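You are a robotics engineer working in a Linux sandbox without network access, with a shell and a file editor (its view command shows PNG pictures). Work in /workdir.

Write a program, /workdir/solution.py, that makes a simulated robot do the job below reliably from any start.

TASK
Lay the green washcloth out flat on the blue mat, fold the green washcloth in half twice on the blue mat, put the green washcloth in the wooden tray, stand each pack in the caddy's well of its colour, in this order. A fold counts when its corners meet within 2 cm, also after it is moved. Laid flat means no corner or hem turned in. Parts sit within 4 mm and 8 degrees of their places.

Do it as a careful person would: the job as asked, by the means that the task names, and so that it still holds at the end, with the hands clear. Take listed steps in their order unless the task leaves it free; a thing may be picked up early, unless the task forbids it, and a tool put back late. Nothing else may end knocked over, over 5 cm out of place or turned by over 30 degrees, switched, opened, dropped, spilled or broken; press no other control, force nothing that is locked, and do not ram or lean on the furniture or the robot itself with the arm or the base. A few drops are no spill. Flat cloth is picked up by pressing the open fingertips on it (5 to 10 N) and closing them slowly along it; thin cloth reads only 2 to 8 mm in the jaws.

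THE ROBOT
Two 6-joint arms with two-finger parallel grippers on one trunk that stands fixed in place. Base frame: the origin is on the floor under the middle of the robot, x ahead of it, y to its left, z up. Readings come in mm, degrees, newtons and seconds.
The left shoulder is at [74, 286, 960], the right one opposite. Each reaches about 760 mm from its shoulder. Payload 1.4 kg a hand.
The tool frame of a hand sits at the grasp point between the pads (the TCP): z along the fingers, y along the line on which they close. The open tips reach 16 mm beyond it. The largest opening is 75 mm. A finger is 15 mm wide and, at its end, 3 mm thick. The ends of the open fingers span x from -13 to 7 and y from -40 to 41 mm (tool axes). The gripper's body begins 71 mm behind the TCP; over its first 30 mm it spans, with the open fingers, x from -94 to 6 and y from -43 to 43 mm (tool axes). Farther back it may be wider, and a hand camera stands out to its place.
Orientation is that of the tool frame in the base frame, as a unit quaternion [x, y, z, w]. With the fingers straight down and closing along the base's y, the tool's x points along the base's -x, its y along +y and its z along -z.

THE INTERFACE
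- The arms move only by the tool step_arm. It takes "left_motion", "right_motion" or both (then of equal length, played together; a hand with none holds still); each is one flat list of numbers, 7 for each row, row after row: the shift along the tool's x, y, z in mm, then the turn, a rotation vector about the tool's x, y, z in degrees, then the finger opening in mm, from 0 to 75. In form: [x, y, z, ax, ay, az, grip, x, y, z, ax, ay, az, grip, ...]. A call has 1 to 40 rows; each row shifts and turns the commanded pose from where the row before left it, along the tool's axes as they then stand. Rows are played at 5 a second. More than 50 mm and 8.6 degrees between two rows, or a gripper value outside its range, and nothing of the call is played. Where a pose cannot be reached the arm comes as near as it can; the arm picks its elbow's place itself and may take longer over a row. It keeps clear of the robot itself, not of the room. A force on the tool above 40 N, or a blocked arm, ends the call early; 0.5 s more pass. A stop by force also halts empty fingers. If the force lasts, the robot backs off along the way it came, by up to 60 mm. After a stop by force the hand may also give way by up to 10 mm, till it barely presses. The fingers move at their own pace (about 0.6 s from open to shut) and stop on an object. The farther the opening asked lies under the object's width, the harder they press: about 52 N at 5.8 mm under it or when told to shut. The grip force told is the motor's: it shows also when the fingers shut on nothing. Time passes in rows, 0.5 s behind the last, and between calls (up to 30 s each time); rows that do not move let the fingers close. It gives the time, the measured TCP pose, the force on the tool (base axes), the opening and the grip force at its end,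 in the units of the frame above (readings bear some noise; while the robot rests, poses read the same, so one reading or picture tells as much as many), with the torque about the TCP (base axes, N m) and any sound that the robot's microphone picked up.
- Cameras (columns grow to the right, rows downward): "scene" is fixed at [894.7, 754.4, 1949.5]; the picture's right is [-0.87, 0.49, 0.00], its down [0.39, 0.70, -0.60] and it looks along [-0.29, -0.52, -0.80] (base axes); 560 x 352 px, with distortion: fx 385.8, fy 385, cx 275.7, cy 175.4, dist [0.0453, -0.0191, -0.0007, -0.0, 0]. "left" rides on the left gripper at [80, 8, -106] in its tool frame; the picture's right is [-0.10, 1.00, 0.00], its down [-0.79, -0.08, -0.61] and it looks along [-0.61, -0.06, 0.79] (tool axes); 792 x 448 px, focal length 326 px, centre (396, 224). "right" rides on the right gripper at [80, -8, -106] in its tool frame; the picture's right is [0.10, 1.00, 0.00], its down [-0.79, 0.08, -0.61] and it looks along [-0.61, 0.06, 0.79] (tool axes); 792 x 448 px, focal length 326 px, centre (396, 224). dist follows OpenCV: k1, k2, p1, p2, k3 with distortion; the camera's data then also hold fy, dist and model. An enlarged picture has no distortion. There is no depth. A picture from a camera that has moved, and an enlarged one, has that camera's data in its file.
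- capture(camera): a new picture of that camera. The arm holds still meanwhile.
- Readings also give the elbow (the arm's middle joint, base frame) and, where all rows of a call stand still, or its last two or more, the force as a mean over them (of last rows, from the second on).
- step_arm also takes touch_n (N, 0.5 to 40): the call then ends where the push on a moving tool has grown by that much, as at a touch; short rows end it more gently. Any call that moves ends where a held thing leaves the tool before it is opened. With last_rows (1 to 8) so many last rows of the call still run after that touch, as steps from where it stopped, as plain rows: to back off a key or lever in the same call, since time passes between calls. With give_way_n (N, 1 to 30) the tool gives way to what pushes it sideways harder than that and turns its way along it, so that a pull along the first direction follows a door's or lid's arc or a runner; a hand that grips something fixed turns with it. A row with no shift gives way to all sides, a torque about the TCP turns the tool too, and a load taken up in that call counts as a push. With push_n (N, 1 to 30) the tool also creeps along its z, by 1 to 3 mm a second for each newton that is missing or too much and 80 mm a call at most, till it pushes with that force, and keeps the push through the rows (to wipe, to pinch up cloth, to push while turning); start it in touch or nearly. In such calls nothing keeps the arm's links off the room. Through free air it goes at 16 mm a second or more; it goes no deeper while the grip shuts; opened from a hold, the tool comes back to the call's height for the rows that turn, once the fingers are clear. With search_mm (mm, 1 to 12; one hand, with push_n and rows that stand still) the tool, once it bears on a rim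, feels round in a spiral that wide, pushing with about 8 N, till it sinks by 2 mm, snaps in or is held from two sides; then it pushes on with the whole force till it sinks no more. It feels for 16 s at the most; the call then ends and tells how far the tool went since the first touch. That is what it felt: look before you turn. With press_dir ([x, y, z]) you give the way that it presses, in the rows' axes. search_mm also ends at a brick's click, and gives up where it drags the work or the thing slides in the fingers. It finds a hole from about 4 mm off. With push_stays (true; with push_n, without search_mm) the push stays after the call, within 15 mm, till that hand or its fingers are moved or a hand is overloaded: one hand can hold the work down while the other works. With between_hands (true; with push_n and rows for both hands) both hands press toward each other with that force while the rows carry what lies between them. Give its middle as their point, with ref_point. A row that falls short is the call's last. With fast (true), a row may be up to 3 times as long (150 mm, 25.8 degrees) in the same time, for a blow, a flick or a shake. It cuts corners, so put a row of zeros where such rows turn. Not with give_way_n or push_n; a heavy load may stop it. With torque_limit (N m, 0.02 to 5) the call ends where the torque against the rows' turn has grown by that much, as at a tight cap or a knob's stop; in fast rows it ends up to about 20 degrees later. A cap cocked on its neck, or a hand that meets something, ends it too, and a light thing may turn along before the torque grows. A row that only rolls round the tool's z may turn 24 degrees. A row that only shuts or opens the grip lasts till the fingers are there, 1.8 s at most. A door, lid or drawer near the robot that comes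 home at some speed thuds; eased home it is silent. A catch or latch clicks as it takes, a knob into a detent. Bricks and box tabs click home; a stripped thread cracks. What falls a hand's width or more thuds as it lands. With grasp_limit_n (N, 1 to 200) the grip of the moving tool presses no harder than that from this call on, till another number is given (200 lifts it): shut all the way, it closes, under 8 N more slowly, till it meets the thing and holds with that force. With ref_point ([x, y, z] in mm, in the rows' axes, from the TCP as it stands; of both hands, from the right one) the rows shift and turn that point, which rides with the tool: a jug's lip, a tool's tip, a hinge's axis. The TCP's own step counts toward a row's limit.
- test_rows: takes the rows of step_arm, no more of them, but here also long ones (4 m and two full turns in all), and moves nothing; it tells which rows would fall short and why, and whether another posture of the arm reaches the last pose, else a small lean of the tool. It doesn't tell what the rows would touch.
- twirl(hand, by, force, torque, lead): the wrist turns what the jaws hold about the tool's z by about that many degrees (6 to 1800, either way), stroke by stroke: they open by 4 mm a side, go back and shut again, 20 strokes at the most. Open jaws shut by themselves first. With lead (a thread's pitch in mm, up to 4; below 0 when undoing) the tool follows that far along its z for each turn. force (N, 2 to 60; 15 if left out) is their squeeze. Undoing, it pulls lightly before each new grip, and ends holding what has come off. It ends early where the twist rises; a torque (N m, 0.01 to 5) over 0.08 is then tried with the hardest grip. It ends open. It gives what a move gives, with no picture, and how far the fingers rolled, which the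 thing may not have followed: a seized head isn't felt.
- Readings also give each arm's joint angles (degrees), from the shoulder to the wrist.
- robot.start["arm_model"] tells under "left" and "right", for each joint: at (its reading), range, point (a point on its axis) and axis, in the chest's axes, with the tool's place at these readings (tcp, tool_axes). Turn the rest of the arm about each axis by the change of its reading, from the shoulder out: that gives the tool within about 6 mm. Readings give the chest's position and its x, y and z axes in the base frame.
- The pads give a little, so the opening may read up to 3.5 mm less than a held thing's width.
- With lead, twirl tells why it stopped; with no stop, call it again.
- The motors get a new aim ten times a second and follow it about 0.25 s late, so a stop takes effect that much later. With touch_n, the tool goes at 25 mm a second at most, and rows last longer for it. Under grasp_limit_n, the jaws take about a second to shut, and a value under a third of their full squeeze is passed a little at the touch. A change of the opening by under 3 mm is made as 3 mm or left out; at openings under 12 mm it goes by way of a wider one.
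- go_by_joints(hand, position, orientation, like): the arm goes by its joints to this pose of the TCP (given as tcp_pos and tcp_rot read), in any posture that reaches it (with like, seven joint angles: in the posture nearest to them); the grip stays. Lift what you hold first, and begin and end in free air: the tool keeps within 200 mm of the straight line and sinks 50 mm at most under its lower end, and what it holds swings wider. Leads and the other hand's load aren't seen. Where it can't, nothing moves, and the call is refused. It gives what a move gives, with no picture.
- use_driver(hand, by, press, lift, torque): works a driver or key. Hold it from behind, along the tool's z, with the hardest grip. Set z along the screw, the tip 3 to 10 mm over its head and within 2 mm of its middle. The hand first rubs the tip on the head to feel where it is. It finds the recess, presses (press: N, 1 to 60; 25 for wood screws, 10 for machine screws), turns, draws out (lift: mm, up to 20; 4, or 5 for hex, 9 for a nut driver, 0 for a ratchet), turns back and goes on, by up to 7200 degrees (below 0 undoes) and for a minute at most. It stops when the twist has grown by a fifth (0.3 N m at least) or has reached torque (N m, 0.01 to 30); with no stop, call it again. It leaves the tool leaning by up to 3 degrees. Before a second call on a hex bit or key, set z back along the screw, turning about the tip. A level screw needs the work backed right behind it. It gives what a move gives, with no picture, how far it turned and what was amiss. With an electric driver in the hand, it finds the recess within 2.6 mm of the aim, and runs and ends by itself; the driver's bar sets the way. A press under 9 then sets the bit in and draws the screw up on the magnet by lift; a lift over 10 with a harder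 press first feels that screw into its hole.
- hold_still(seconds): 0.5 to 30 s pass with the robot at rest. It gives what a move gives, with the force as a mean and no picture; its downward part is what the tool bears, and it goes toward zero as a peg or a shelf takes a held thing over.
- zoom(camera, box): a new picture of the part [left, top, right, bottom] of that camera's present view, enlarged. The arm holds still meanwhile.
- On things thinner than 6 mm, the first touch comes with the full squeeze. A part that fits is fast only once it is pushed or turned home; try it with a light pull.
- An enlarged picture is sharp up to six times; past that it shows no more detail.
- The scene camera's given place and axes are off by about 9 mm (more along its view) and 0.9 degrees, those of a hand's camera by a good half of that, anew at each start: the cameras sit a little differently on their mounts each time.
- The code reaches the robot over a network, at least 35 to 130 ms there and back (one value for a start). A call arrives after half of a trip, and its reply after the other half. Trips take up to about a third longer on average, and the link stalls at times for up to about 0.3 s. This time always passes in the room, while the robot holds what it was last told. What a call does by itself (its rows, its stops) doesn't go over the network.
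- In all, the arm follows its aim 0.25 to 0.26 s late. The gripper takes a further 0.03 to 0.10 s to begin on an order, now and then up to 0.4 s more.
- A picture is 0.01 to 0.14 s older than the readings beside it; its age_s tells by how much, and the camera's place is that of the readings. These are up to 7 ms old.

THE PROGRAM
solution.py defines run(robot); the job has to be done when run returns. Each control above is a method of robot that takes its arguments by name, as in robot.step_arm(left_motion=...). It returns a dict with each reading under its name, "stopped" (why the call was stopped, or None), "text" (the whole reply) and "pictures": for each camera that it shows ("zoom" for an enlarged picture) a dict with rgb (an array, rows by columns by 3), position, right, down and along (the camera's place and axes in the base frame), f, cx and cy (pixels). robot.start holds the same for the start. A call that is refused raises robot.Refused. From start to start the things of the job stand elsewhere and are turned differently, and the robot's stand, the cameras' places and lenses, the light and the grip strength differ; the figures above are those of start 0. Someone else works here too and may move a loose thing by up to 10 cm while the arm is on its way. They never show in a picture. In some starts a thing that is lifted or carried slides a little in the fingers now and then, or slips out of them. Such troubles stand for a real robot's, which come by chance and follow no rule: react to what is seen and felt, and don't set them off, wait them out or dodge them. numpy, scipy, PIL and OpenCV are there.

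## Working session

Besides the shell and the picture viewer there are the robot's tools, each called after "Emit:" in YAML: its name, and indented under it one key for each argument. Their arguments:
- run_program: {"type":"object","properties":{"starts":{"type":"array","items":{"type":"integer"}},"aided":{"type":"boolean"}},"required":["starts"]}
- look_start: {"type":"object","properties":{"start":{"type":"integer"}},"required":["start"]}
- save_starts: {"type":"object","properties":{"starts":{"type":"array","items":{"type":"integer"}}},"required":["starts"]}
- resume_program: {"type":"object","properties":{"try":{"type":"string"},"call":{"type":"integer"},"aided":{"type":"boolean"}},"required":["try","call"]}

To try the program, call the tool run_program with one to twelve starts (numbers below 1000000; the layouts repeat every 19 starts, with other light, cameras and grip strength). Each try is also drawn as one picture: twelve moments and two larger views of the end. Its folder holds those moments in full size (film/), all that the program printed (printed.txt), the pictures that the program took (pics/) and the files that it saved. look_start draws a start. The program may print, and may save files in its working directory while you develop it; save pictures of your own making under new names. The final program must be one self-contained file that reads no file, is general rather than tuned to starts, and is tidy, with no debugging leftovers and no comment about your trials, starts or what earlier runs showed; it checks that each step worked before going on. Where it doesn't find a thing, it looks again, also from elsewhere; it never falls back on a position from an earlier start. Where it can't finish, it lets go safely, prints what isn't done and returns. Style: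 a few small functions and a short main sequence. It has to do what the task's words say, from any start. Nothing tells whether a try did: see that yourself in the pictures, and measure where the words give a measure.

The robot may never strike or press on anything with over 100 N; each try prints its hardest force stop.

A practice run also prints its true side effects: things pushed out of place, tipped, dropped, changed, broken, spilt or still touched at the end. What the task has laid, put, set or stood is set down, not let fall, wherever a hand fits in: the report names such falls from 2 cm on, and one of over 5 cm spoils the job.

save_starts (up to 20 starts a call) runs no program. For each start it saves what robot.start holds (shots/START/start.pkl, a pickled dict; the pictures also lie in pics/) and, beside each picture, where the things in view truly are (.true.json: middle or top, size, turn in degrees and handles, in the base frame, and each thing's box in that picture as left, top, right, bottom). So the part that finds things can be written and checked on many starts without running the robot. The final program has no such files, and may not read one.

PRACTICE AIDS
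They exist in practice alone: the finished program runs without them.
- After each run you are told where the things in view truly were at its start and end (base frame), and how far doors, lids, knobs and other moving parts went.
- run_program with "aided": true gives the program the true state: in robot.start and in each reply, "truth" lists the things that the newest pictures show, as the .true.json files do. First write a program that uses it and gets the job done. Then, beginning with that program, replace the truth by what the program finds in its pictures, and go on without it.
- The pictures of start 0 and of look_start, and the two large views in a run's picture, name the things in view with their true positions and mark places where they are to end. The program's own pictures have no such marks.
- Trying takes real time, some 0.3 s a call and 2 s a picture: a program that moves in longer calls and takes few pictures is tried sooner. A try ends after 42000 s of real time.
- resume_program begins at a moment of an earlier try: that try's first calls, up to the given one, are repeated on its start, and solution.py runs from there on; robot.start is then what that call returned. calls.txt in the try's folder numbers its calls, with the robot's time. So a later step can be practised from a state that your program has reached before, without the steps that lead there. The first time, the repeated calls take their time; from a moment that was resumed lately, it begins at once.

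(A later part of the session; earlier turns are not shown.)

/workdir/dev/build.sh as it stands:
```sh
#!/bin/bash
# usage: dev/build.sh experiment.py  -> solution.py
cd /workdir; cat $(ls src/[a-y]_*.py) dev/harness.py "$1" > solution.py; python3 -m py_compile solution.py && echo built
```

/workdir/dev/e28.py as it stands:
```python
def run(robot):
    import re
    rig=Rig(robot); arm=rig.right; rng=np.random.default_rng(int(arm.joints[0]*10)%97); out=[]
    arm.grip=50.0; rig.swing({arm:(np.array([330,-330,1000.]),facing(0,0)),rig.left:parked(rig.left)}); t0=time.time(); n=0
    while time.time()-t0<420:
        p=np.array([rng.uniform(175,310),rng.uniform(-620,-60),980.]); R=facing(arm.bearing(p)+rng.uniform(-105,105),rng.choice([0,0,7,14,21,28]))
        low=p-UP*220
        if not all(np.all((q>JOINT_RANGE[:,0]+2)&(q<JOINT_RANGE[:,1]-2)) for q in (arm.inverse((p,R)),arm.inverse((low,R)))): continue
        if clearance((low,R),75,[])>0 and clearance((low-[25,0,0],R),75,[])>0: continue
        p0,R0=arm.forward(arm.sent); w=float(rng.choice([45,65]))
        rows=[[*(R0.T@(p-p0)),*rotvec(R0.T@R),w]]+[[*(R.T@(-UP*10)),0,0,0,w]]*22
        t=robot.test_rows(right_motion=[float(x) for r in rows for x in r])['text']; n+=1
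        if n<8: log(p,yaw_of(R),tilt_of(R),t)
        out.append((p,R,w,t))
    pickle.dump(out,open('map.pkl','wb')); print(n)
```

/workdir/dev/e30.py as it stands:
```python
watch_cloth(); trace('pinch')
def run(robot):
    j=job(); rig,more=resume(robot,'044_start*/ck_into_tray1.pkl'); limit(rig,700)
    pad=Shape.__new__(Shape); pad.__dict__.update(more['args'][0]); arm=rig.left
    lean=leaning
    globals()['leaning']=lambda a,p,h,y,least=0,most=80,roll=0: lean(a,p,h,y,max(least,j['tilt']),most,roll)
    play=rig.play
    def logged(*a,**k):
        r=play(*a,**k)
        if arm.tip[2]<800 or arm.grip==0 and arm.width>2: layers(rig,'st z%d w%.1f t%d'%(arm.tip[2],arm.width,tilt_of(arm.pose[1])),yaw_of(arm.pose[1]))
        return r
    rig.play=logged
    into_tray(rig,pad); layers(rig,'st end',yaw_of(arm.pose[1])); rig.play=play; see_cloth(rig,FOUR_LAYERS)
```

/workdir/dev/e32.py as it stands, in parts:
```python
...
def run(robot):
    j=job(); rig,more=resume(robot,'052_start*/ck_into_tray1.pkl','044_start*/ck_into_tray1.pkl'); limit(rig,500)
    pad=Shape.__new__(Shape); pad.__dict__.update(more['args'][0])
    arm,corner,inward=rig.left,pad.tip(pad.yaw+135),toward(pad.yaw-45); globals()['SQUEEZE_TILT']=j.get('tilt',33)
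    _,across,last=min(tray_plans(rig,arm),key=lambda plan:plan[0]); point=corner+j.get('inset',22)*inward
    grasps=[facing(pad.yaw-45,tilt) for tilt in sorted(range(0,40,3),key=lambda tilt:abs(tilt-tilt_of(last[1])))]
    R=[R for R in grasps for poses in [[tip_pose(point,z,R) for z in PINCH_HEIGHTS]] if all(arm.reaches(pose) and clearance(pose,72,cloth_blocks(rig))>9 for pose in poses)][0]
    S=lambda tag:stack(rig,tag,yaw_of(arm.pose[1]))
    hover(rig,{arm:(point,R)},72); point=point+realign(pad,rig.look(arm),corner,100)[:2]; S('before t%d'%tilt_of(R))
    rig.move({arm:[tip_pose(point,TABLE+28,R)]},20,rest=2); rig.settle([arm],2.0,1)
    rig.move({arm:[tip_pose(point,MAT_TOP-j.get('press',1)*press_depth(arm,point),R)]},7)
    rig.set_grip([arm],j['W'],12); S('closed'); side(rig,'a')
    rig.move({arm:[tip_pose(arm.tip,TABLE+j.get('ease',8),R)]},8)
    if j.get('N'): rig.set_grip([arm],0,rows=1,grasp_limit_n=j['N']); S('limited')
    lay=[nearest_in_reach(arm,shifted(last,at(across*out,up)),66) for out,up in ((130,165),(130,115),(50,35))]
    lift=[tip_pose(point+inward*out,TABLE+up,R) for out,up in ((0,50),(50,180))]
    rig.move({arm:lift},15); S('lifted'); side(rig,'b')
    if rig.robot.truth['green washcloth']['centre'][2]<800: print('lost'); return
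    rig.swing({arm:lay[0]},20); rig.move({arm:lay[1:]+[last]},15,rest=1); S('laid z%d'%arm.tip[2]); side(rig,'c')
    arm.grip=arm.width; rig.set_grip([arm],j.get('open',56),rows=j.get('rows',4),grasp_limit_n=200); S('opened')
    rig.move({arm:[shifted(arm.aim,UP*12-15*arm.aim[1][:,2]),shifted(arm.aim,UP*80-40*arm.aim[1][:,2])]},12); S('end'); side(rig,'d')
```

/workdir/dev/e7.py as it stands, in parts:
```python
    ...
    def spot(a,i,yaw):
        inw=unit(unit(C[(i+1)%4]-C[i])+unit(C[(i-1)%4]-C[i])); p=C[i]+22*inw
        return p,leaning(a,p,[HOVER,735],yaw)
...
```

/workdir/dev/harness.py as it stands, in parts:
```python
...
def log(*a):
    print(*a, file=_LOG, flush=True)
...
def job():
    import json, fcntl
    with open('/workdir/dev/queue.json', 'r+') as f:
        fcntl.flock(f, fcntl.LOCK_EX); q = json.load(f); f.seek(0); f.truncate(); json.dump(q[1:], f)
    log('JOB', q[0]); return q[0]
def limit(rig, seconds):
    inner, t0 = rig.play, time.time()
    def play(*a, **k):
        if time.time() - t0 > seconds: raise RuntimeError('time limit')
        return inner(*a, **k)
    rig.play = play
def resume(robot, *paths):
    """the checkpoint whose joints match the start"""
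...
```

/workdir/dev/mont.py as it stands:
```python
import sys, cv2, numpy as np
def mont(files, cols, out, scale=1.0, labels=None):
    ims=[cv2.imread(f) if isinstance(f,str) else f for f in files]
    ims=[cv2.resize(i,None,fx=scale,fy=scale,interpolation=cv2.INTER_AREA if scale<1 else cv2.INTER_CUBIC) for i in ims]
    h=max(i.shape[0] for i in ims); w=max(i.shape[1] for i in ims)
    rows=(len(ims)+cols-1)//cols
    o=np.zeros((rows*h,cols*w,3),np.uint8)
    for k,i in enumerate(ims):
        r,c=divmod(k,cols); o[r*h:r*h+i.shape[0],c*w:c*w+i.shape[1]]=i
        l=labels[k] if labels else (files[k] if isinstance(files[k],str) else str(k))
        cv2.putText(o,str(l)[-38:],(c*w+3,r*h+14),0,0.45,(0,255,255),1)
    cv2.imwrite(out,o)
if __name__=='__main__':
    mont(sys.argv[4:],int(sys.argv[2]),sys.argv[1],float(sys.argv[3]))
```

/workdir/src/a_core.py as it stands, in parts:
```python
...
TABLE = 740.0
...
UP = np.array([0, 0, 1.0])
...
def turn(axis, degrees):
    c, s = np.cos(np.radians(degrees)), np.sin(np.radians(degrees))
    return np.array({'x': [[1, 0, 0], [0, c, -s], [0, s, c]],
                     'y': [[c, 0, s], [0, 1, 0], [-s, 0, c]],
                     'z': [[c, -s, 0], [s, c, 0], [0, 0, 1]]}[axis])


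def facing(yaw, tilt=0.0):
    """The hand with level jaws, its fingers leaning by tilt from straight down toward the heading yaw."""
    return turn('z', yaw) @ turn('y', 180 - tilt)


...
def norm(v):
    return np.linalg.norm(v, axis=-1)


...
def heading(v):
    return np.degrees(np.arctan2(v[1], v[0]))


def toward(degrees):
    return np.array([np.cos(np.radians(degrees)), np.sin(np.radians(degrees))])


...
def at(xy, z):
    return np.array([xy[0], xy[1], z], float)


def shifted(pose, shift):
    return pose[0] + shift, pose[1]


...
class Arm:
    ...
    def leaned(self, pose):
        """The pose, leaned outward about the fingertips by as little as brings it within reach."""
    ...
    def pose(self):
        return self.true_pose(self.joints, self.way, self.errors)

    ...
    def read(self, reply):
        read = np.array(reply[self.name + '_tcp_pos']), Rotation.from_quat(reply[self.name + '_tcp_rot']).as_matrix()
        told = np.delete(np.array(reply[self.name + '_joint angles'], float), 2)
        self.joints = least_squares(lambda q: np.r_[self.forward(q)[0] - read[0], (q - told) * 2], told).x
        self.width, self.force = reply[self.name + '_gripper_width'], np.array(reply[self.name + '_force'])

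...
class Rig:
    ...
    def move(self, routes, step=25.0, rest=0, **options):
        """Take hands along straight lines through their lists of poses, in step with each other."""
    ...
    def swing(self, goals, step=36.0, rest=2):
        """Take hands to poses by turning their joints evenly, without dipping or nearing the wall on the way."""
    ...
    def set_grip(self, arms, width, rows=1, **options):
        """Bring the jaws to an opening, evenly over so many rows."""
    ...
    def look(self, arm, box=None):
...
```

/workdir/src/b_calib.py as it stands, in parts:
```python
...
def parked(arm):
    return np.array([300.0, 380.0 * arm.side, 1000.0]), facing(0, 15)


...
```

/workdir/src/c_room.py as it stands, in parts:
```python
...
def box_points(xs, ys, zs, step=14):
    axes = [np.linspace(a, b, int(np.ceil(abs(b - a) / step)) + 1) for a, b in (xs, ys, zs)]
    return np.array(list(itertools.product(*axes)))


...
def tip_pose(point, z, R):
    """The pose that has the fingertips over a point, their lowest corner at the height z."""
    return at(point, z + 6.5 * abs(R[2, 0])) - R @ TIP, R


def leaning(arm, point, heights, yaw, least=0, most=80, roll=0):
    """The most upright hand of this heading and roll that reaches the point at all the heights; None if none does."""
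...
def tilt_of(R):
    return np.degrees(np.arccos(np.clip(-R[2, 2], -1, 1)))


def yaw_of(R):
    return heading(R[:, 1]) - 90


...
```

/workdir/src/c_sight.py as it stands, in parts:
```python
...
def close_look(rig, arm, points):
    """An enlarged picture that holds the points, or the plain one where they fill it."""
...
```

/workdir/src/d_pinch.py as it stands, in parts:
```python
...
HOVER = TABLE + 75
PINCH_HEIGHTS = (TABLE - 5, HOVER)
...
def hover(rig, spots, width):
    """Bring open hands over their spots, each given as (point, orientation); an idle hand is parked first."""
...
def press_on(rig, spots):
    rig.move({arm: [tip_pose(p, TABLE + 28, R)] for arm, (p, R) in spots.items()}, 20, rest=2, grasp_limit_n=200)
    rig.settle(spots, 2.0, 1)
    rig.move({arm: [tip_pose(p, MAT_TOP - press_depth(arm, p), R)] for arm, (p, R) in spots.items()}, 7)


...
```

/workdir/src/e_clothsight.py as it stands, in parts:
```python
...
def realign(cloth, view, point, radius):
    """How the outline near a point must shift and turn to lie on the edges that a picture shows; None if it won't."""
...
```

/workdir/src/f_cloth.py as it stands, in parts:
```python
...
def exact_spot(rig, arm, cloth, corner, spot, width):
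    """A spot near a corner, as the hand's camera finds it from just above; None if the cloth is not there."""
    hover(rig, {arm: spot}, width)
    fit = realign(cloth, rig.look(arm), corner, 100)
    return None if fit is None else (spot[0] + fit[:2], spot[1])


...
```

View /tmp/m2.png

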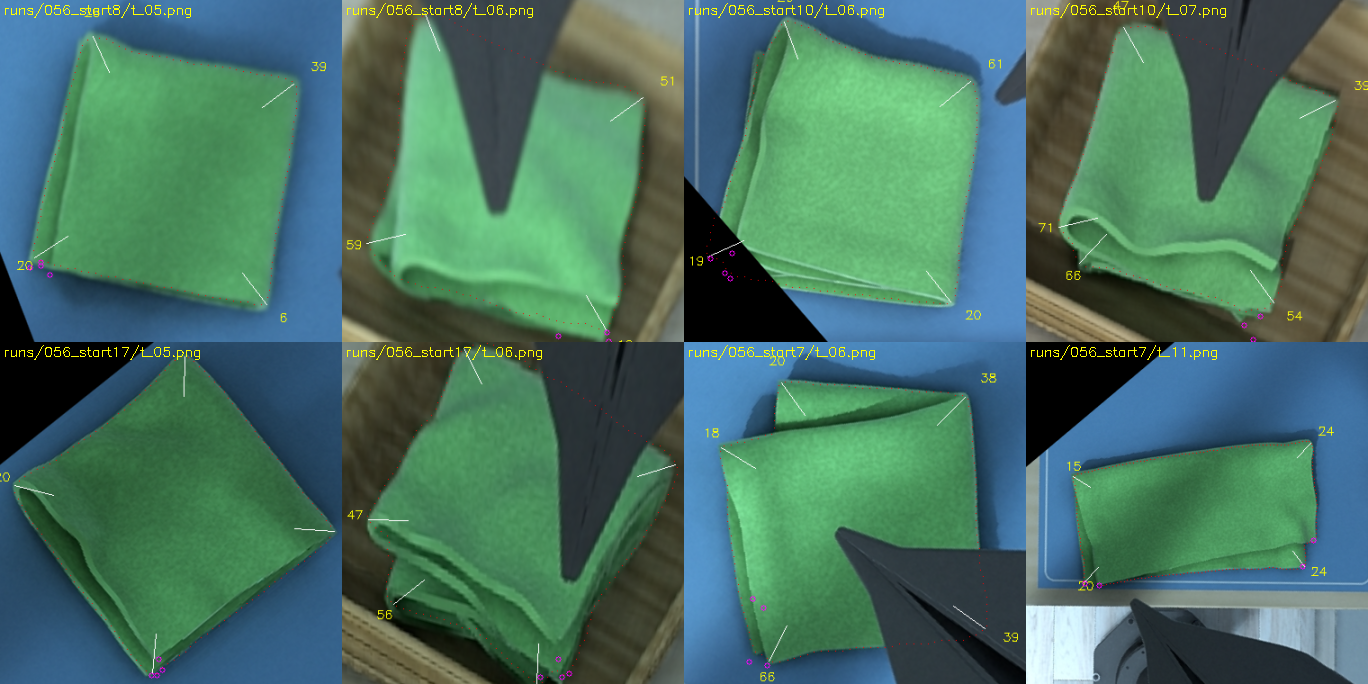

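```bash
cd /workdir && for s in 10 17; do awk '/CHECKPOINT into_tray1/,/^SEE/' runs/056_start$s/log.txt | grep step_arm | tail -9 | head -7 | sed 's/.* w//' | tr '\n' ' '; echo; done
python3 - <<'E'
p='src/f_cloth.py'; s=open(p).read()
s=s.replace('''    hover(rig, {arm: spot}, width)
    fit = realign(cloth, rig.look(arm), corner, 100)
''','''    back = toward(yaw_of(spot[1]))
    hover(rig, {arm: (spot[0] - back * max(0, back @ (spot[0] - corner) - 22), spot[1])}, width)
    fit = realign(cloth, rig.look(arm), corner, 100)
''')
open(p,'w').write(s)
p='dev/e32.py'; s=open(p).read()
s=s.replace("'052_start*/ck_into_tray1.pkl',","'05[2-9]_start*/ck_into_tray1.pkl',")
open(p,'w').write(s)
E
echo '[{"W":26,"N":5},{"W":26,"N":5,"inset":32},{"W":26,"N":15,"inset":26}]' > dev/queue.json; dev/build.sh dev/e32.py
```

```text
26.0 10.5 10.5 10.5 10.5 56.4 56.4 
24.8 16.1 16.1 13.0 13.0 56.4 56.4 
built
```

Emit:
resume_program:
  try: "runs/056_start8"
  call: 124
  aided: true

```text
start 8: the program ran to its end; ended at 283 s after 24 calls; force stops 0; side effects: none; picture: runs/057_start8/film.png
truly, at the start (base frame, mm): green washcloth middle [438.0, 342.0, 754.0], its own corners [[512.0, 321.0, 749.0], [491.0, 260.0, 745.0], [349.0, 223.0, 743.0], [360.0, 471.0, 744.0]], 52% lying open; blue mat top [528.0, 0.0, 741.0], turned -90.0 degrees; towel basket top [759.0, 311.0, 745.0], turned -116.0 degrees; baby shampoo bottle middle [339.0, -211.0, 795.0], turned -20.0 degrees; hair rinse bottle middle [446.0, -381.0, 790.0], turned -113.0 degrees; curl spray can middle [464.0, -273.0, 792.0], turned -147.0 degrees; hair butter jar middle [383.0, -380.0, 767.0], turned -8.0 degrees; scalp oil bottle middle [356.0, -489.0, 775.0], turned 51.0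 degrees; hair foam bottle middle [363.0, -299.0, 782.0], turned 100.0 degrees; white hair wash caddy middle [588.0, -310.0, 755.0], turned -90.0 degrees
truly, at the end (base frame, mm): green washcloth middle [756.0, 312.0, 761.0], its own corners [[679.0, 305.0, 772.0], [672.0, 289.0, 753.0], [681.0, 292.0, 791.0], [672.0, 302.0, 782.0]], 26% lying open; blue mat top [528.0, 0.0, 741.0], turned -90.0 degrees; towel basket top [759.0, 311.0, 745.0], turned -116.0 degrees; baby shampoo bottle middle [339.0, -211.0, 795.0], turned -20.0 degrees; hair rinse bottle middle [446.0, -381.0, 790.0], turned -113.0 degrees; curl spray can middle [464.0, -273.0, 792.0], turned -147.0 degrees; hair butter jar middle [383.0, -380.0, 767.0], turned -8.0 degrees; scalp oil bottle middle [356.0, -489.0, 775.0], turned 51.0 degrees; hair foam bottle middle [363.0, -299.0, 782.0], turned 100.0 degrees; wooden tray middle [759.0, 311.0, 760.0], turned -116.0 degrees; white hair wash caddy middle [588.0, -310.0, 755.0], turned -90.0 degrees; yellow toddler t-shirt middle [547.0, 641.0, 760.0], its own corners (two of the hem, then the upper outer ends) [[502.0, 663.0, 741.0], [534.0, 659.0, 742.0], [485.0, 672.0, 743.0], [577.0, 588.0, 741.0]], the middle of its top edge [554.0, 711.0, 742.0], 28% lying open
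```

Emit:
resume_program:
  try: "runs/056_start8"
  call: 124
  aided: true

```text
start 8: the program ran to its end; ended at 285 s after 25 calls; force stops 0; side effects: none; picture: runs/058_start8/film.png
truly, at the start (base frame, mm): green washcloth middle [438.0, 342.0, 754.0], its own corners [[512.0, 321.0, 749.0], [491.0, 260.0, 745.0], [349.0, 223.0, 743.0], [360.0, 471.0, 744.0]], 52% lying open; blue mat top [528.0, 0.0, 741.0], turned -90.0 degrees; towel basket top [759.0, 311.0, 745.0], turned -116.0 degrees; baby shampoo bottle middle [339.0, -211.0, 795.0], turned -20.0 degrees; hair rinse bottle middle [446.0, -381.0, 790.0], turned -113.0 degrees; curl spray can middle [464.0, -273.0, 792.0], turned -147.0 degrees; hair butter jar middle [383.0, -380.0, 767.0], turned -8.0 degrees; scalp oil bottle middle [356.0, -489.0, 775.0], turned 51.0 degrees; hair foam bottle middle [363.0, -299.0, 782.0], turned 100.0 degrees; white hair wash caddy middle [588.0, -310.0, 755.0], turned -90.0 degrees
truly, at the end (base frame, mm): green washcloth middle [754.0, 309.0, 766.0], its own corners [[667.0, 283.0, 767.0], [772.0, 251.0, 748.0], [670.0, 266.0, 774.0], [660.0, 282.0, 775.0]], 23% lying open; blue mat top [528.0, 0.0, 741.0], turned -90.0 degrees; towel basket top [759.0, 311.0, 745.0], turned -116.0 degrees; baby shampoo bottle middle [339.0, -211.0, 795.0], turned -20.0 degrees; hair rinse bottle middle [446.0, -381.0, 790.0], turned -113.0 degrees; curl spray can middle [464.0, -273.0, 792.0], turned -147.0 degrees; hair butter jar middle [383.0, -380.0, 767.0], turned -8.0 degrees; scalp oil bottle middle [356.0, -489.0, 775.0], turned 51.0 degrees; hair foam bottle middle [363.0, -299.0, 782.0], turned 100.0 degrees; wooden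 tray middle [759.0, 311.0, 760.0], turned -116.0 degrees; white hair wash caddy middle [588.0, -310.0, 755.0], turned -90.0 degrees; yellow toddler t-shirt middle [547.0, 641.0, 760.0], its own corners (two of the hem, then the upper outer ends) [[502.0, 663.0, 741.0], [534.0, 659.0, 742.0], [485.0, 672.0, 743.0], [577.0, 588.0, 741.0]], the middle of its top edge [554.0, 711.0, 742.0], 28% lying open
```

Emit:
resume_program:
  try: "runs/056_start8"
  call: 124
  aided: true

```text
start 8: the program ran to its end; ended at 282 s after 25 calls; force stops 0; side effects: none; picture: runs/059_start8/film.png
truly, at the start (base frame, mm): green washcloth middle [438.0, 342.0, 754.0], its own corners [[512.0, 321.0, 749.0], [491.0, 260.0, 745.0], [349.0, 223.0, 743.0], [360.0, 471.0, 744.0]], 52% lying open; blue mat top [528.0, 0.0, 741.0], turned -90.0 degrees; towel basket top [759.0, 311.0, 745.0], turned -116.0 degrees; baby shampoo bottle middle [339.0, -211.0, 795.0], turned -20.0 degrees; hair rinse bottle middle [446.0, -381.0, 790.0], turned -113.0 degrees; curl spray can middle [464.0, -273.0, 792.0], turned -147.0 degrees; hair butter jar middle [383.0, -380.0, 767.0], turned -8.0 degrees; scalp oil bottle middle [356.0, -489.0, 775.0], turned 51.0 degrees; hair foam bottle middle [363.0, -299.0, 782.0], turned 100.0 degrees; white hair wash caddy middle [588.0, -310.0, 755.0], turned -90.0 degrees
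truly, at the end (base frame, mm): green washcloth middle [766.0, 310.0, 762.0], its own corners [[689.0, 271.0, 760.0], [743.0, 239.0, 751.0], [684.0, 261.0, 776.0], [678.0, 265.0, 766.0]], 28% lying open; blue mat top [528.0, 0.0, 741.0], turned -90.0 degrees; towel basket top [759.0, 311.0, 745.0], turned -116.0 degrees; baby shampoo bottle middle [339.0, -211.0, 795.0], turned -20.0 degrees; hair rinse bottle middle [446.0, -381.0, 790.0], turned -113.0 degrees; curl spray can middle [464.0, -273.0, 792.0], turned -147.0 degrees; hair butter jar middle [383.0, -380.0, 767.0], turned -8.0 degrees; scalp oil bottle middle [356.0, -489.0, 775.0], turned 51.0 degrees; hair foam bottle middle [363.0, -299.0, 782.0], turned 100.0 degrees; wooden tray middle [759.0, 311.0, 760.0], turned -116.0 degrees; white hair wash caddy middle [588.0, -310.0, 755.0], turned -90.0 degrees; yellow toddler t-shirt middle [547.0, 641.0, 760.0], its own corners (two of the hem, then the upper outer ends) [[502.0, 663.0, 741.0], [534.0, 659.0, 742.0], [485.0, 672.0, 743.0], [577.0, 588.0, 741.0]], the middle of its top edge [554.0, 711.0, 742.0], 28% lying open
```

```bash
cd /workdir; grep -h "^ST\|^JOB" runs/05[789]*/log.txt; python3 dev/mont.py /tmp/m2.png 4 0.45 runs/05[789]*/[abcd].png
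```

```text
JOB {'W': 26, 'N': 5}
ST before t36 (2,2|745) (1,1|751) (-5,3|760) (2,-6|762) spread 12 mid z 753.0 w 72.0 F 0.1
ST closed (-1,1|750) (1,4|761) (-3,4|769) (3,-9|776) spread 15 mid z 755.0 w 24.6 F 3.6
ST limited (-3,0|750) (1,2|769) (-4,2|777) (6,-4|785) spread 11 mid z 756.0 w 12.2 F 3.7
ST lifted (5,1|932) (-2,1|940) (-6,1|948) (3,-3|957) spread 12 mid z 888.0 w 9.9 F 9.1
ST laid z762 (-2,2|767) (-0,0|780) (-5,0|790) (7,-3|798) spread 12 mid z 762.0 w 9.3 F 5.7
ST opened (-6,-7|753) (5,7|772) (-3,6|782) (3,-6|791) spread 17 mid z 761.0 w 56.0 F 0.0
ST end (-6,-7|753) (5,7|772) (-3,6|782) (3,-6|791) spread 17 mid z 761.0 w 56.0 F 0.1
JOB {'W': 26, 'N': 5, 'inset': 32}
ST before t36 (2,2|745) (1,1|751) (-5,3|760) (2,-6|762) spread 12 mid z 753.0 w 72.0 F 0.1
ST closed (2,1|753) (0,2|761) (-3,7|766) (1,-10|765) spread 17 mid z 756.0 w 28.2 F 2.3
ST limited (3,0|753) (0,2|768) (-3,6|773) (-0,-8|772) spread 14 mid z 758.0 w 18.6 F 7.8
ST lifted (2,0|924) (-0,2|938) (-3,6|944) (1,-8|943) spread 15 mid z 906.0 w 18.6 F 7.5
ST laid z760 (69,-46|748) (-22,20|775) (-26,18|784) (-21,9|780) spread 114 mid z 766.0 w 15.0 F 6.9
ST opened (71,-41|748) (-21,19|768) (-28,19|776) (-22,3|775) spread 116 mid z 766.0 w 56.0 F 0.0
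ST end (72,-40|748) (-21,19|767) (-28,20|775) (-23,2|774) spread 116 mid z 766.0 w 56.0 F 0.0
JOB {'W': 26, 'N': 15, 'inset': 26}
ST before t36 (2,2|745) (1,1|751) (-5,3|760) (2,-6|762) spread 12 mid z 753.0 w 72.0 F 0.1
ST closed (2,1|745) (1,0|751) (-4,4|756) (1,-6|764) spread 11 mid z 753.0 w 55.7 F 1.6
ST limited (-0,4|747) (1,-1|768) (-3,3|774) (2,-6|786) spread 10 mid z 757.0 w 13.4 F 10.5
ST lifted (-18,-26|758) (8,9|938) (2,13|944) (8,4|957) spread 44 mid z 878.0 w 13.1 F 10.2
ST laid z765 (37,-48|751) (-10,17|779) (-17,17|787) (-10,13|798) spread 84 mid z 765.0 w 11.5 F 9.1
ST opened (39,-38|751) (-7,15|766) (-19,17|774) (-13,7|782) spread 80 mid z 763.0 w 55.7 F 0.0
ST end (38,-31|751) (-6,14|760) (-18,11|766) (-13,6|776) spread 70 mid z 762.0 w 55.4 F 0.0
```

View /tmp/m2.png

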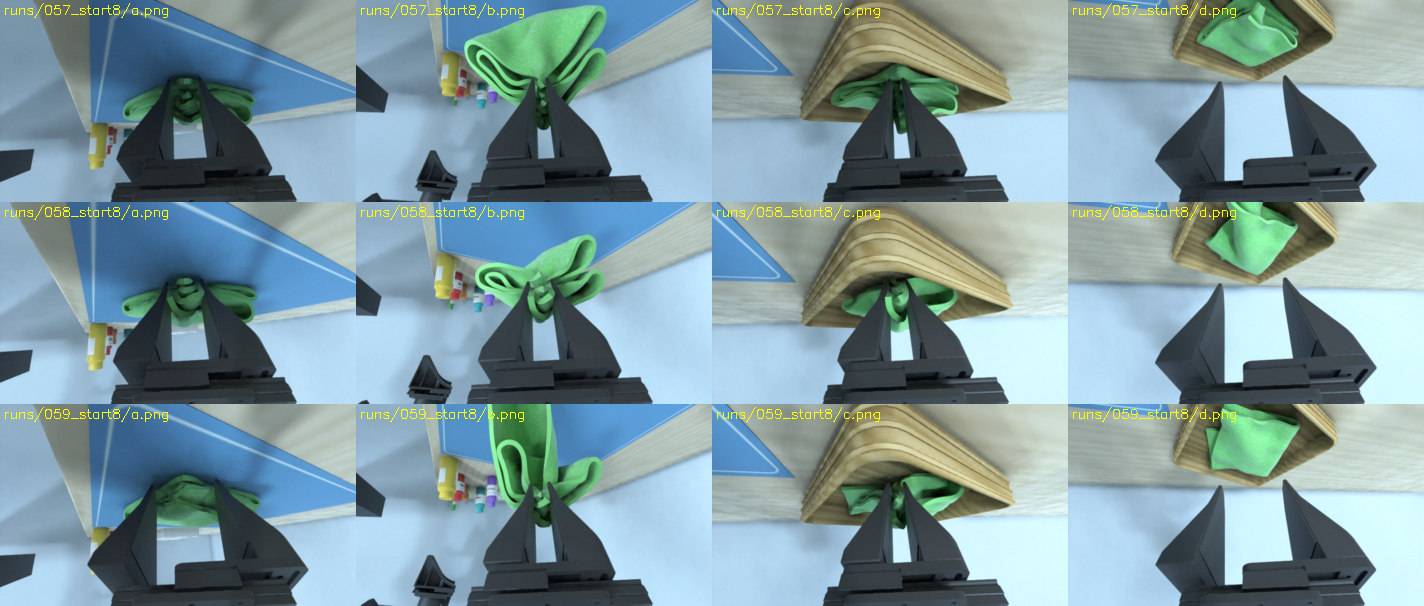

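```bash
cd /workdir; grep -h "^ST\|^JOB\|^    [a-z].* D(" runs/04[5-9]*/log.txt runs/05[0345]*/log.txt | cut -c1-125; ls dev/e2[89].py dev/e30.py; tail -12 dev/e28.py
```

```text
    laid D(3,8|762) C(0,8|748) B(-2,-11|781) A(-1,-5|772)
    pat 12 0 D(3,10|756) C(0,8|748) B(-2,-11|767) A(-1,-7|759)
    pat 12 44 D(2,11|755) C(-0,9|748) B(-1,-14|761) A(-1,-6|757)
    pat 30 56 D(1,11|756) C(-1,9|748) B(1,-16|761) A(-1,-5|757)
    laid D(3,-1|770) C(0,14|748) B(-1,-15|773) A(-3,1|778)
    pat 12 0 D(4,-1|753) C(1,16|748) B(-1,-16|761) A(-4,2|759)
    pat 12 44 D(4,-0|753) C(-1,18|748) B(1,-18|760) A(-4,0|759)
    pat 30 56 D(3,-2|753) C(-3,15|748) B(3,-12|756) A(-4,-1|758)
JOB {'tilt': 0}
    st z769 w72.3 t8 D(0,5|750) C(-2,-4|744) B(4,-7|764) A(-2,6|761)
    st z768 w72.3 t9 D(0,5|750) C(-2,-4|744) B(4,-7|764) A(-2,6|761)
    st z743 w72.3 t9 D(1,6|749) C(-2,-2|744) B(1,-12|755) A(-1,8|756)
    st z741 w11.7 t9 D(1,0|767) C(-0,-1|755) B(0,-5|764) A(-0,6|772)
    st z757 w11.6 t8 D(0,1|782) C(-0,-2|771) B(0,-4|780) A(-0,6|788)
    st z918 w11.6 t8 D(1,1|945) C(-1,-2|934) B(0,-5|942) A(0,6|951)
    st z934 w10.4 t46 D(1,2|940) C(4,-0|934) B(1,-3|940) A(-6,1|944)
    st z756 w10.4 t9 D(1,3|778) C(0,-1|769) B(1,-2|776) A(-2,0|785)
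    st z750 w56.3 t8 D(4,3|772) C(-3,3|751) B(1,-12|773) A(-1,6|779)
    st end D(4,2|770) C(-3,6|751) B(0,-12|773) A(-2,5|777)
JOB {'tilt': 33}
    st z771 w72.3 t32 D(1,5|750) C(-2,-4|744) B(4,-7|764) A(-2,6|761)
    st z768 w72.3 t32 D(0,5|750) C(-2,-4|744) B(4,-7|764) A(-2,6|761)
    st z744 w72.2 t33 D(1,4|750) C(-1,-4|744) B(4,-7|764) A(-3,7|757)
    st z744 w48.5 t33 D(1,3|751) C(-2,-4|744) B(4,-4|767) A(-3,5|758)
    st z744 w7.3 t33 D(0,0|760) C(-2,-1|754) B(4,-1|774) A(-2,2|766)
    st z758 w7.3 t33 D(-0,0|774) C(-2,-1|767) B(5,-2|787) A(-2,3|780)
    st z917 w7.2 t32 D(0,-0|934) C(-2,-1|928) B(4,-1|948) A(-3,3|940)
    st z933 w6.6 t49 D(1,0|943) C(2,1|938) B(2,-1|960) A(-5,-0|952)
    st z756 w6.6 t33 D(-0,-0|771) C(-2,1|766) B(6,-1|786) A(-4,-0|782)
    st z755 w55.7 t33 D(2,-2|767) C(2,13|750) B(-0,-7|784) A(-4,-3|777)
    st end D(2,-2|767) C(2,11|750) B(-1,-7|785) A(-4,-2|778)
JOB {'tilt': 0}
    st z765 w72.1 t0 D(0,8|750) C(-3,-0|744) B(3,-5|766) A(-0,-3|761)
    st z767 w72.1 t0 D(0,8|750) C(-3,-0|744) B(3,-5|766) A(-0,-3|761)
    st z745 w72.1 t0 D(0,9|750) C(-3,0|744) B(3,-8|758) A(0,-2|754)
    st z743 w12.4 t1 D(0,8|759) C(-3,-2|758) B(2,-9|770) A(0,3|766)
    st z751 w12.2 t0 D(0,8|765) C(-3,-2|763) B(2,-9|777) A(0,3|773)
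    st z917 w12.2 t0 D(-0,8|933) C(-2,-2|931) B(2,-8|945) A(0,2|940)
    st z935 w10.5 t29 D(2,8|940) C(1,2|931) B(-2,-7|947) A(-1,-3|943)
    st z754 w10.5 t1 D(2,8|769) C(-3,1|763) B(2,-8|779) A(-1,-2|774)
    st z752 w55.6 t0 D(4,4|759) C(-5,8|750) B(1,-10|781) A(0,-2|774)
    st end D(3,3|759) C(-5,8|750) B(1,-10|782) A(1,-1|776)
JOB {'tilt': 33}
    st z767 w72.1 t32 D(0,8|750) C(-3,-0|744) B(3,-5|766) A(-0,-3|761)
    st z770 w72.1 t32 D(0,8|750) C(-3,-0|744) B(3,-5|766) A(-0,-3|761)
    st z745 w72.1 t33 D(-0,9|750) C(-3,-1|744) B(3,-5|766) A(-0,-3|761)
    st z745 w8.4 t34 D(1,2|753) C(-3,-1|749) B(2,-1|771) A(0,1|766)
    st z756 w8.1 t32 D(1,2|764) C(-3,-1|760) B(2,-1|782) A(0,1|776)
    st z921 w8.1 t32 D(1,2|933) C(-3,-1|929) B(2,-1|951) A(0,1|946)
    st z938 w7.0 t32 D(1,-0|949) C(-5,0|944) B(6,-1|972) A(-1,1|960)
    st z755 w7.0 t33 D(1,-0|764) C(-5,0|759) B(6,-1|788) A(-1,1|775)
    st z751 w56.2 t33 D(1,5|759) C(-2,3|750) B(1,-4|777) A(-0,-4|768)
    st end D(1,4|759) C(-2,4|750) B(1,-4|777) A(-0,-4|768)
JOB {'W': 30}
ST before t33 (-5,-5|747) (2,5|754) (-0,9|762) (3,-8|764) spread 18 mid z 753.0 w 72.0 F 0.0
ST closed (-2,-4|756) (-0,4|764) (-0,9|769) (3,-9|766) spread 18 mid z 755.0 w 28.4 F 2.3
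ST lifted (-4,0|745) (2,4|753) (-1,8|759) (3,-12|761) spread 21 mid z 753.0 w 28.3 F 0.0
JOB {'W': 20}
ST before t33 (-5,-5|747) (2,5|754) (-0,9|762) (3,-9|764) spread 18 mid z 753.0 w 72.0 F 0.1
ST closed (-3,-2|752) (0,-0|759) (0,5|765) (3,-3|763) spread 8 mid z 755.0 w 18.2 F 1.5
ST lifted (-16,-37|745) (-3,16|748) (9,27|758) (10,-5|769) spread 69 mid z 754.0 w 18.4 F 0.0
JOB {'W': 26, 'N': 4}
ST before t33 (-5,-5|747) (2,5|754) (-0,9|762) (3,-8|764) spread 18 mid z 753.0 w 72.0 F 0.1
ST closed (-4,-4|750) (0,5|761) (1,7|767) (3,-8|767) spread 16 mid z 755.0 w 24.3 F 1.1
ST limited (-4,-1|756) (-0,1|769) (1,4|776) (3,-4|776) spread 8 mid z 758.0 w 15.5 F 3.3
ST lifted (-5,-1|924) (-1,1|936) (2,4|944) (4,-4|944) spread 9 mid z 892.0 w 15.5 F 3.0
ST laid z756 (-7,-1|760) (-0,0|773) (3,3|784) (4,-3|780) spread 11 mid z 762.0 w 12.1 F 4.4
ST opened (-2,2|750) (2,3|765) (-0,6|772) (0,-12|773) spread 18 mid z 761.0 w 55.6 F 0.1
ST end (-2,2|750) (2,3|765) (-0,6|772) (-0,-11|773) spread 17 mid z 761.0 w 55.6 F 0.0
dev/e28.py
dev/e29.py
dev/e30.py
    arm.grip=50.0; rig.swing({arm:(np.array([330,-330,1000.]),facing(0,0)),rig.left:parked(rig.left)}); t0=time.time(); n=0
    while time.time()-t0<420:
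        p=np.array([rng.uniform(175,310),rng.uniform(-620,-60),980.]); R=facing(arm.bearing(p)+rng.uniform(-105,105),rng.choice([0,0,7,14,21,28]))
        low=p-UP*220
        if not all(np.all((q>JOINT_RANGE[:,0]+2)&(q<JOINT_RANGE[:,1]-2)) for q in (arm.inverse((p,R)),arm.inverse((low,R)))): continue
        if clearance((low,R),75,[])>0 and clearance((low-[25,0,0],R),75,[])>0: continue
        p0,R0=arm.forward(arm.sent); w=float(rng.choice([45,65]))
        rows=[[*(R0.T@(p-p0)),*rotvec(R0.T@R),w]]+[[*(R.T@(-UP*10)),0,0,0,w]]*22
        t=robot.test_rows(right_motion=[float(x) for r in rows for x in r])['text']; n+=1
        if n<8: log(p,yaw_of(R),tilt_of(R),t)
        out.append((p,R,w,t))
    pickle.dump(out,open('map.pkl','wb')); print(n)
```

```bash
cd /workdir && grep -n "^def close_look" -A16 src/*.py | cut -d- -f3- | head -24; grep -n "^def parked" -A5 src/*.py | cut -d- -f3-; cat > dev/e33.py <<'E'
def stack(rig,tag,yaw,show=True):
    rig.robot.capture(camera='scene'); t=rig.robot.truth['green washcloth']; C=np.array(t['own_corners'],float)
    rig.order=getattr(rig,'order',None) if getattr(rig,'order',None) is not None else np.argsort(C[:,2]); C=C[rig.order]
    P=(C[:,:2]-C[:,:2].mean(0))@turn('z',yaw)[:2,:2]
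    if show: log('ST',tag.ljust(8),' '.join('(%3.0f,%3.0f|%2d)'%(*p,z-740) for p,z in zip(P,C[:,2])),'sp %.0f'%max(norm(a-b) for a in P for b in P),'w',rig.left.width)
    return C,np.array(t['centre'],float)
def side(rig,name,c):
    cv2.imwrite(name+'.png',close_look(rig,rig.right,box_points((-110,110),(-110,110),(0,130),200)+at(c,740)).rgb[...,::-1])
def cycle(rig,j,n):
    arm=rig.left; C,mid=stack(rig,'',0,False); C[:,:2]+=rig.off; mid[:2]+=rig.off
    yaw=heading(mid-C.mean(0)); inward=toward(yaw); corner=C[:,:2].mean(0); corner=corner-3*inward
    point=corner+j.get('inset',22)*inward; R=leaning(arm,point,PINCH_HEIGHTS,yaw,j.get('tilt',33),60); log('CYCLE',j,'yaw %.0f tilt %.0f'%(yaw,tilt_of(R)))
    S=lambda tag:stack(rig,tag,yaw); V=lambda k:j.get('film') and side(rig,'f%d%s'%(n,k),mid)
    arm.grip=72; rig.swing({arm:tip_pose(point,HOVER,R)})
    if j.get('film'):
        eye=at(mid[:2]+330*toward(yaw+j.get('from',-60)),0); e=rig.right
        rig.swing({e:e.leaned(tip_pose(eye[:2],900,facing(heading(mid[:2]-eye[:2]),35)))})
    S('before'); press_on(rig,{arm:(point,R)})
    if j.get('N'):
        rig.set_grip([arm],j['W'],12) or rig.set_grip([arm],j['W'],3)
        rig.move({arm:[tip_pose(arm.tip,TABLE+j.get('ease',3),R)]},8); rig.set_grip([arm],0,grasp_limit_n=j['N'])
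    else:
        rig.set_grip([arm],0,12) or rig.set_grip([arm],0,2)
    V('a'); pose=lambda out,up,more=0:arm.leaned(tip_pose(point+inward*out,TABLE+up,facing(yaw,tilt_of(R)+more))); air=j.get('air',0)
    rig.move({arm:[pose(0,14)]},8); rig.move({arm:[pose(0,50),pose(50,180,air),pose(130,165,air)]},15); V('b')
    for k,(out,up,more) in enumerate(j.get('lay',[(130,115,0),(50,35,0),(0,8,0)])):
        rig.move({arm:[pose(out,up,more)]},15,rest=1); V('c%d'%k)
    last=arm.aim
    for d in j.get('dither',[]): rig.move({arm:[shifted(last,at(inward*d[0]+toward(yaw+90)*d[1],d[2]))]},30)
    if j.get('dither'): rig.move({arm:[last]},30,rest=1)
    S('laid'); arm.grip=arm.width; rig.set_grip([arm],j.get('open',56),rows=j.get('rows',4),grasp_limit_n=200); V('d')
    rig.move({arm:[shifted(arm.aim,UP*12-15*arm.aim[1][:,2]),shifted(arm.aim,UP*80-40*arm.aim[1][:,2])]},12); C,mid=S('end'); V('e')
    if j.get('pat'):
        p=C[:,:2].mean(0)+rig.off+j['pat']*inward; R=leaning(arm,p,PINCH_HEIGHTS,yaw); arm.grip=0
        rig.move({arm:[tip_pose(p,TABLE+65,R)]}); rig.move({arm:[tip_pose(p,TABLE+10,R)]},10,rest=1); rig.move({arm:[tip_pose(p,TABLE+70,R)]},15); C,_=S('patted')
    return max(norm(a[:2]-b[:2]) for a in C for b in C)
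def run(robot):
    js=job(); rig,more=resume(robot,'05[2-9]_start*/ck_into_tray1.pkl'); limit(rig,1200)
    rig.swing({rig.left:parked(rig.left)})
    for n,j in enumerate(js):
        if cycle(rig,j,n)>30: break
E
echo '[[{"film":1,"pat":20},{"rows":14,"lay":[[130,115,0],[50,35,0],[0,2,0]],"pat":20},{"inset":16,"tilt":24,"pat":20}]]' > dev/queue.json; dev/build.sh dev/e33.py
```

```text
src/c_sight.py:70:def close_look(rig, arm, points):
    """An enlarged picture that holds the points, or the plain one where they fill it."""
    pixels = blank_view(arm, arm.pose).pixels(points)
    low, high = pixels.min(0), pixels.max(0)
    size = PICTURE * np.clip(((high - low) / PICTURE).max(), 1 / 6, 1)
    corner = np.clip((low + high - size) / 2, 0, PICTURE - size)
    return rig.look(arm, None if size[0] > 0.7 * PICTURE[0] else [*corner, *(corner + size)])


def climb(score, start, steps, rounds=4):
    """The parameters near the start that score best, by ever finer grids; score takes rows of parameters."""
    pattern = np.array(list(itertools.product((0, -1, 1, -2, 2)[:5 if len(start) < 4 else 3], repeat=len(start))))
    best, steps = np.array(start, float), np.array(steps, float)
    for _ in range(rounds):
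        scores = score(best + pattern * steps)
        best, steps = best + pattern[scores.argmax()] * steps, steps * (0.5 if len(start) < 4 else 0.7)
    return best, scores.max()
src/b_calib.py:90:def parked(arm):
    return np.array([300.0, 380.0 * arm.side, 1000.0]), facing(0, 15)


def pose_to_see(arm, point, yaw, height, tilt=0.0, ahead=30.0):
    """A pose at a height, near the asked tilt, whose camera sees the point so far ahead of the fingers' line."""
built
```

Emit:
resume_program:
  try: "runs/056_start8"
  call: 124
  aided: true

```text
start 8: the program ran to its end; ended at 369 s after 72 calls; force stops 0; side effects: none; picture: runs/060_start8/film.png
truly, at the start (base frame, mm): green washcloth middle [438.0, 342.0, 754.0], its own corners [[512.0, 321.0, 749.0], [491.0, 260.0, 745.0], [349.0, 223.0, 743.0], [360.0, 471.0, 744.0]], 52% lying open; blue mat top [528.0, 0.0, 741.0], turned -90.0 degrees; towel basket top [759.0, 311.0, 745.0], turned -116.0 degrees; baby shampoo bottle middle [339.0, -211.0, 795.0], turned -20.0 degrees; hair rinse bottle middle [446.0, -381.0, 790.0], turned -113.0 degrees; curl spray can middle [464.0, -273.0, 792.0], turned -147.0 degrees; hair butter jar middle [383.0, -380.0, 767.0], turned -8.0 degrees; scalp oil bottle middle [356.0, -489.0, 775.0], turned 51.0 degrees; hair foam bottle middle [363.0, -299.0, 782.0], turned 100.0 degrees; white hair wash caddy middle [588.0, -310.0, 755.0], turned -90.0 degrees
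truly, at the end (base frame, mm): green washcloth middle [423.0, 68.0, 756.0], its own corners [[376.0, 126.0, 753.0], [373.0, 137.0, 744.0], [371.0, 139.0, 763.0], [373.0, 140.0, 756.0]], 25% lying open; blue mat top [528.0, 0.0, 741.0], turned -90.0 degrees; towel basket top [759.0, 311.0, 745.0], turned -116.0 degrees; baby shampoo bottle middle [339.0, -211.0, 795.0], turned -20.0 degrees; hair rinse bottle middle [446.0, -381.0, 790.0], turned -113.0 degrees; curl spray can middle [464.0, -273.0, 792.0], turned -147.0 degrees; hair butter jar middle [383.0, -380.0, 767.0], turned -8.0 degrees; scalp oil bottle middle [356.0, -489.0, 775.0], turned 51.0 degrees; hair foam bottle middle [363.0, -299.0, 782.0], turned 100.0 degrees; white hair wash caddy middle [588.0, -310.0, 755.0], turned -90.0 degrees; wooden tray middle [759.0, 311.0, 760.0], turned -116.0 degrees
```

```bash
cd /workdir; grep -h "^ST\|^CYC" runs/060*/log.txt; python3 dev/mont.py /tmp/m2.png 4 0.48 runs/060*/f0*.png
```

```text
CYCLE {'film': 1, 'pat': 20} yaw -55 tilt 33
ST before   (  2,  2| 5) (  1,  1|11) ( -5,  3|20) (  2, -6|22) sp 12 w 72.0
ST laid     ( -1,  0|13) (  2, -1|20) ( -4,  2|26) (  3, -1|42) sp 7 w 7.4
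ST end      ( -1,  3| 4) (  4, -0|11) ( -4,  5|15) (  1, -8|24) sp 14 w 55.4
ST patted   ( -1,  4| 4) (  5, -0|10) ( -4,  5|16) (  0, -8|23) sp 14 w 0.0
CYCLE {'rows': 14, 'lay': [[130, 115, 0], [50, 35, 0], [0, 2, 0]], 'pat': 20} yaw -53 tilt 33
ST before   ( -1,  4| 4) (  5, -1|10) ( -3,  5|16) ( -0, -8|23) sp 14 w 72.0
ST laid     ( -2,  0| 4) (  6,  0|15) ( -2,  2|21) ( -2, -3|35) sp 8 w 8.6
ST end      ( -1,  3| 4) (  6, -1|15) ( -3,  3|20) ( -1, -5|31) sp 10 w 56.0
ST patted   ( -0,  3| 4) (  7, -3| 9) ( -4,  3|14) ( -3, -3|22) sp 12 w 0.0
CYCLE {'inset': 16, 'tilt': 24, 'pat': 20} yaw -54 tilt 24
ST before   ( -0,  3| 4) (  7, -3| 9) ( -4,  3|14) ( -3, -3|22) sp 12 w 72.3
ST laid     ( -0, -0|14) (  8, -1|24) ( -4,  1|23) ( -4,  1|42) sp 11 w 7.7
ST end      ( -2,  2| 4) (  9, -3|20) ( -3,  2|24) ( -4, -1|37) sp 14 w 55.7
ST patted   ( -1,  1| 4) (  9, -3|13) ( -4,  2|16) ( -4,  0|23) sp 14 w 0.0
```

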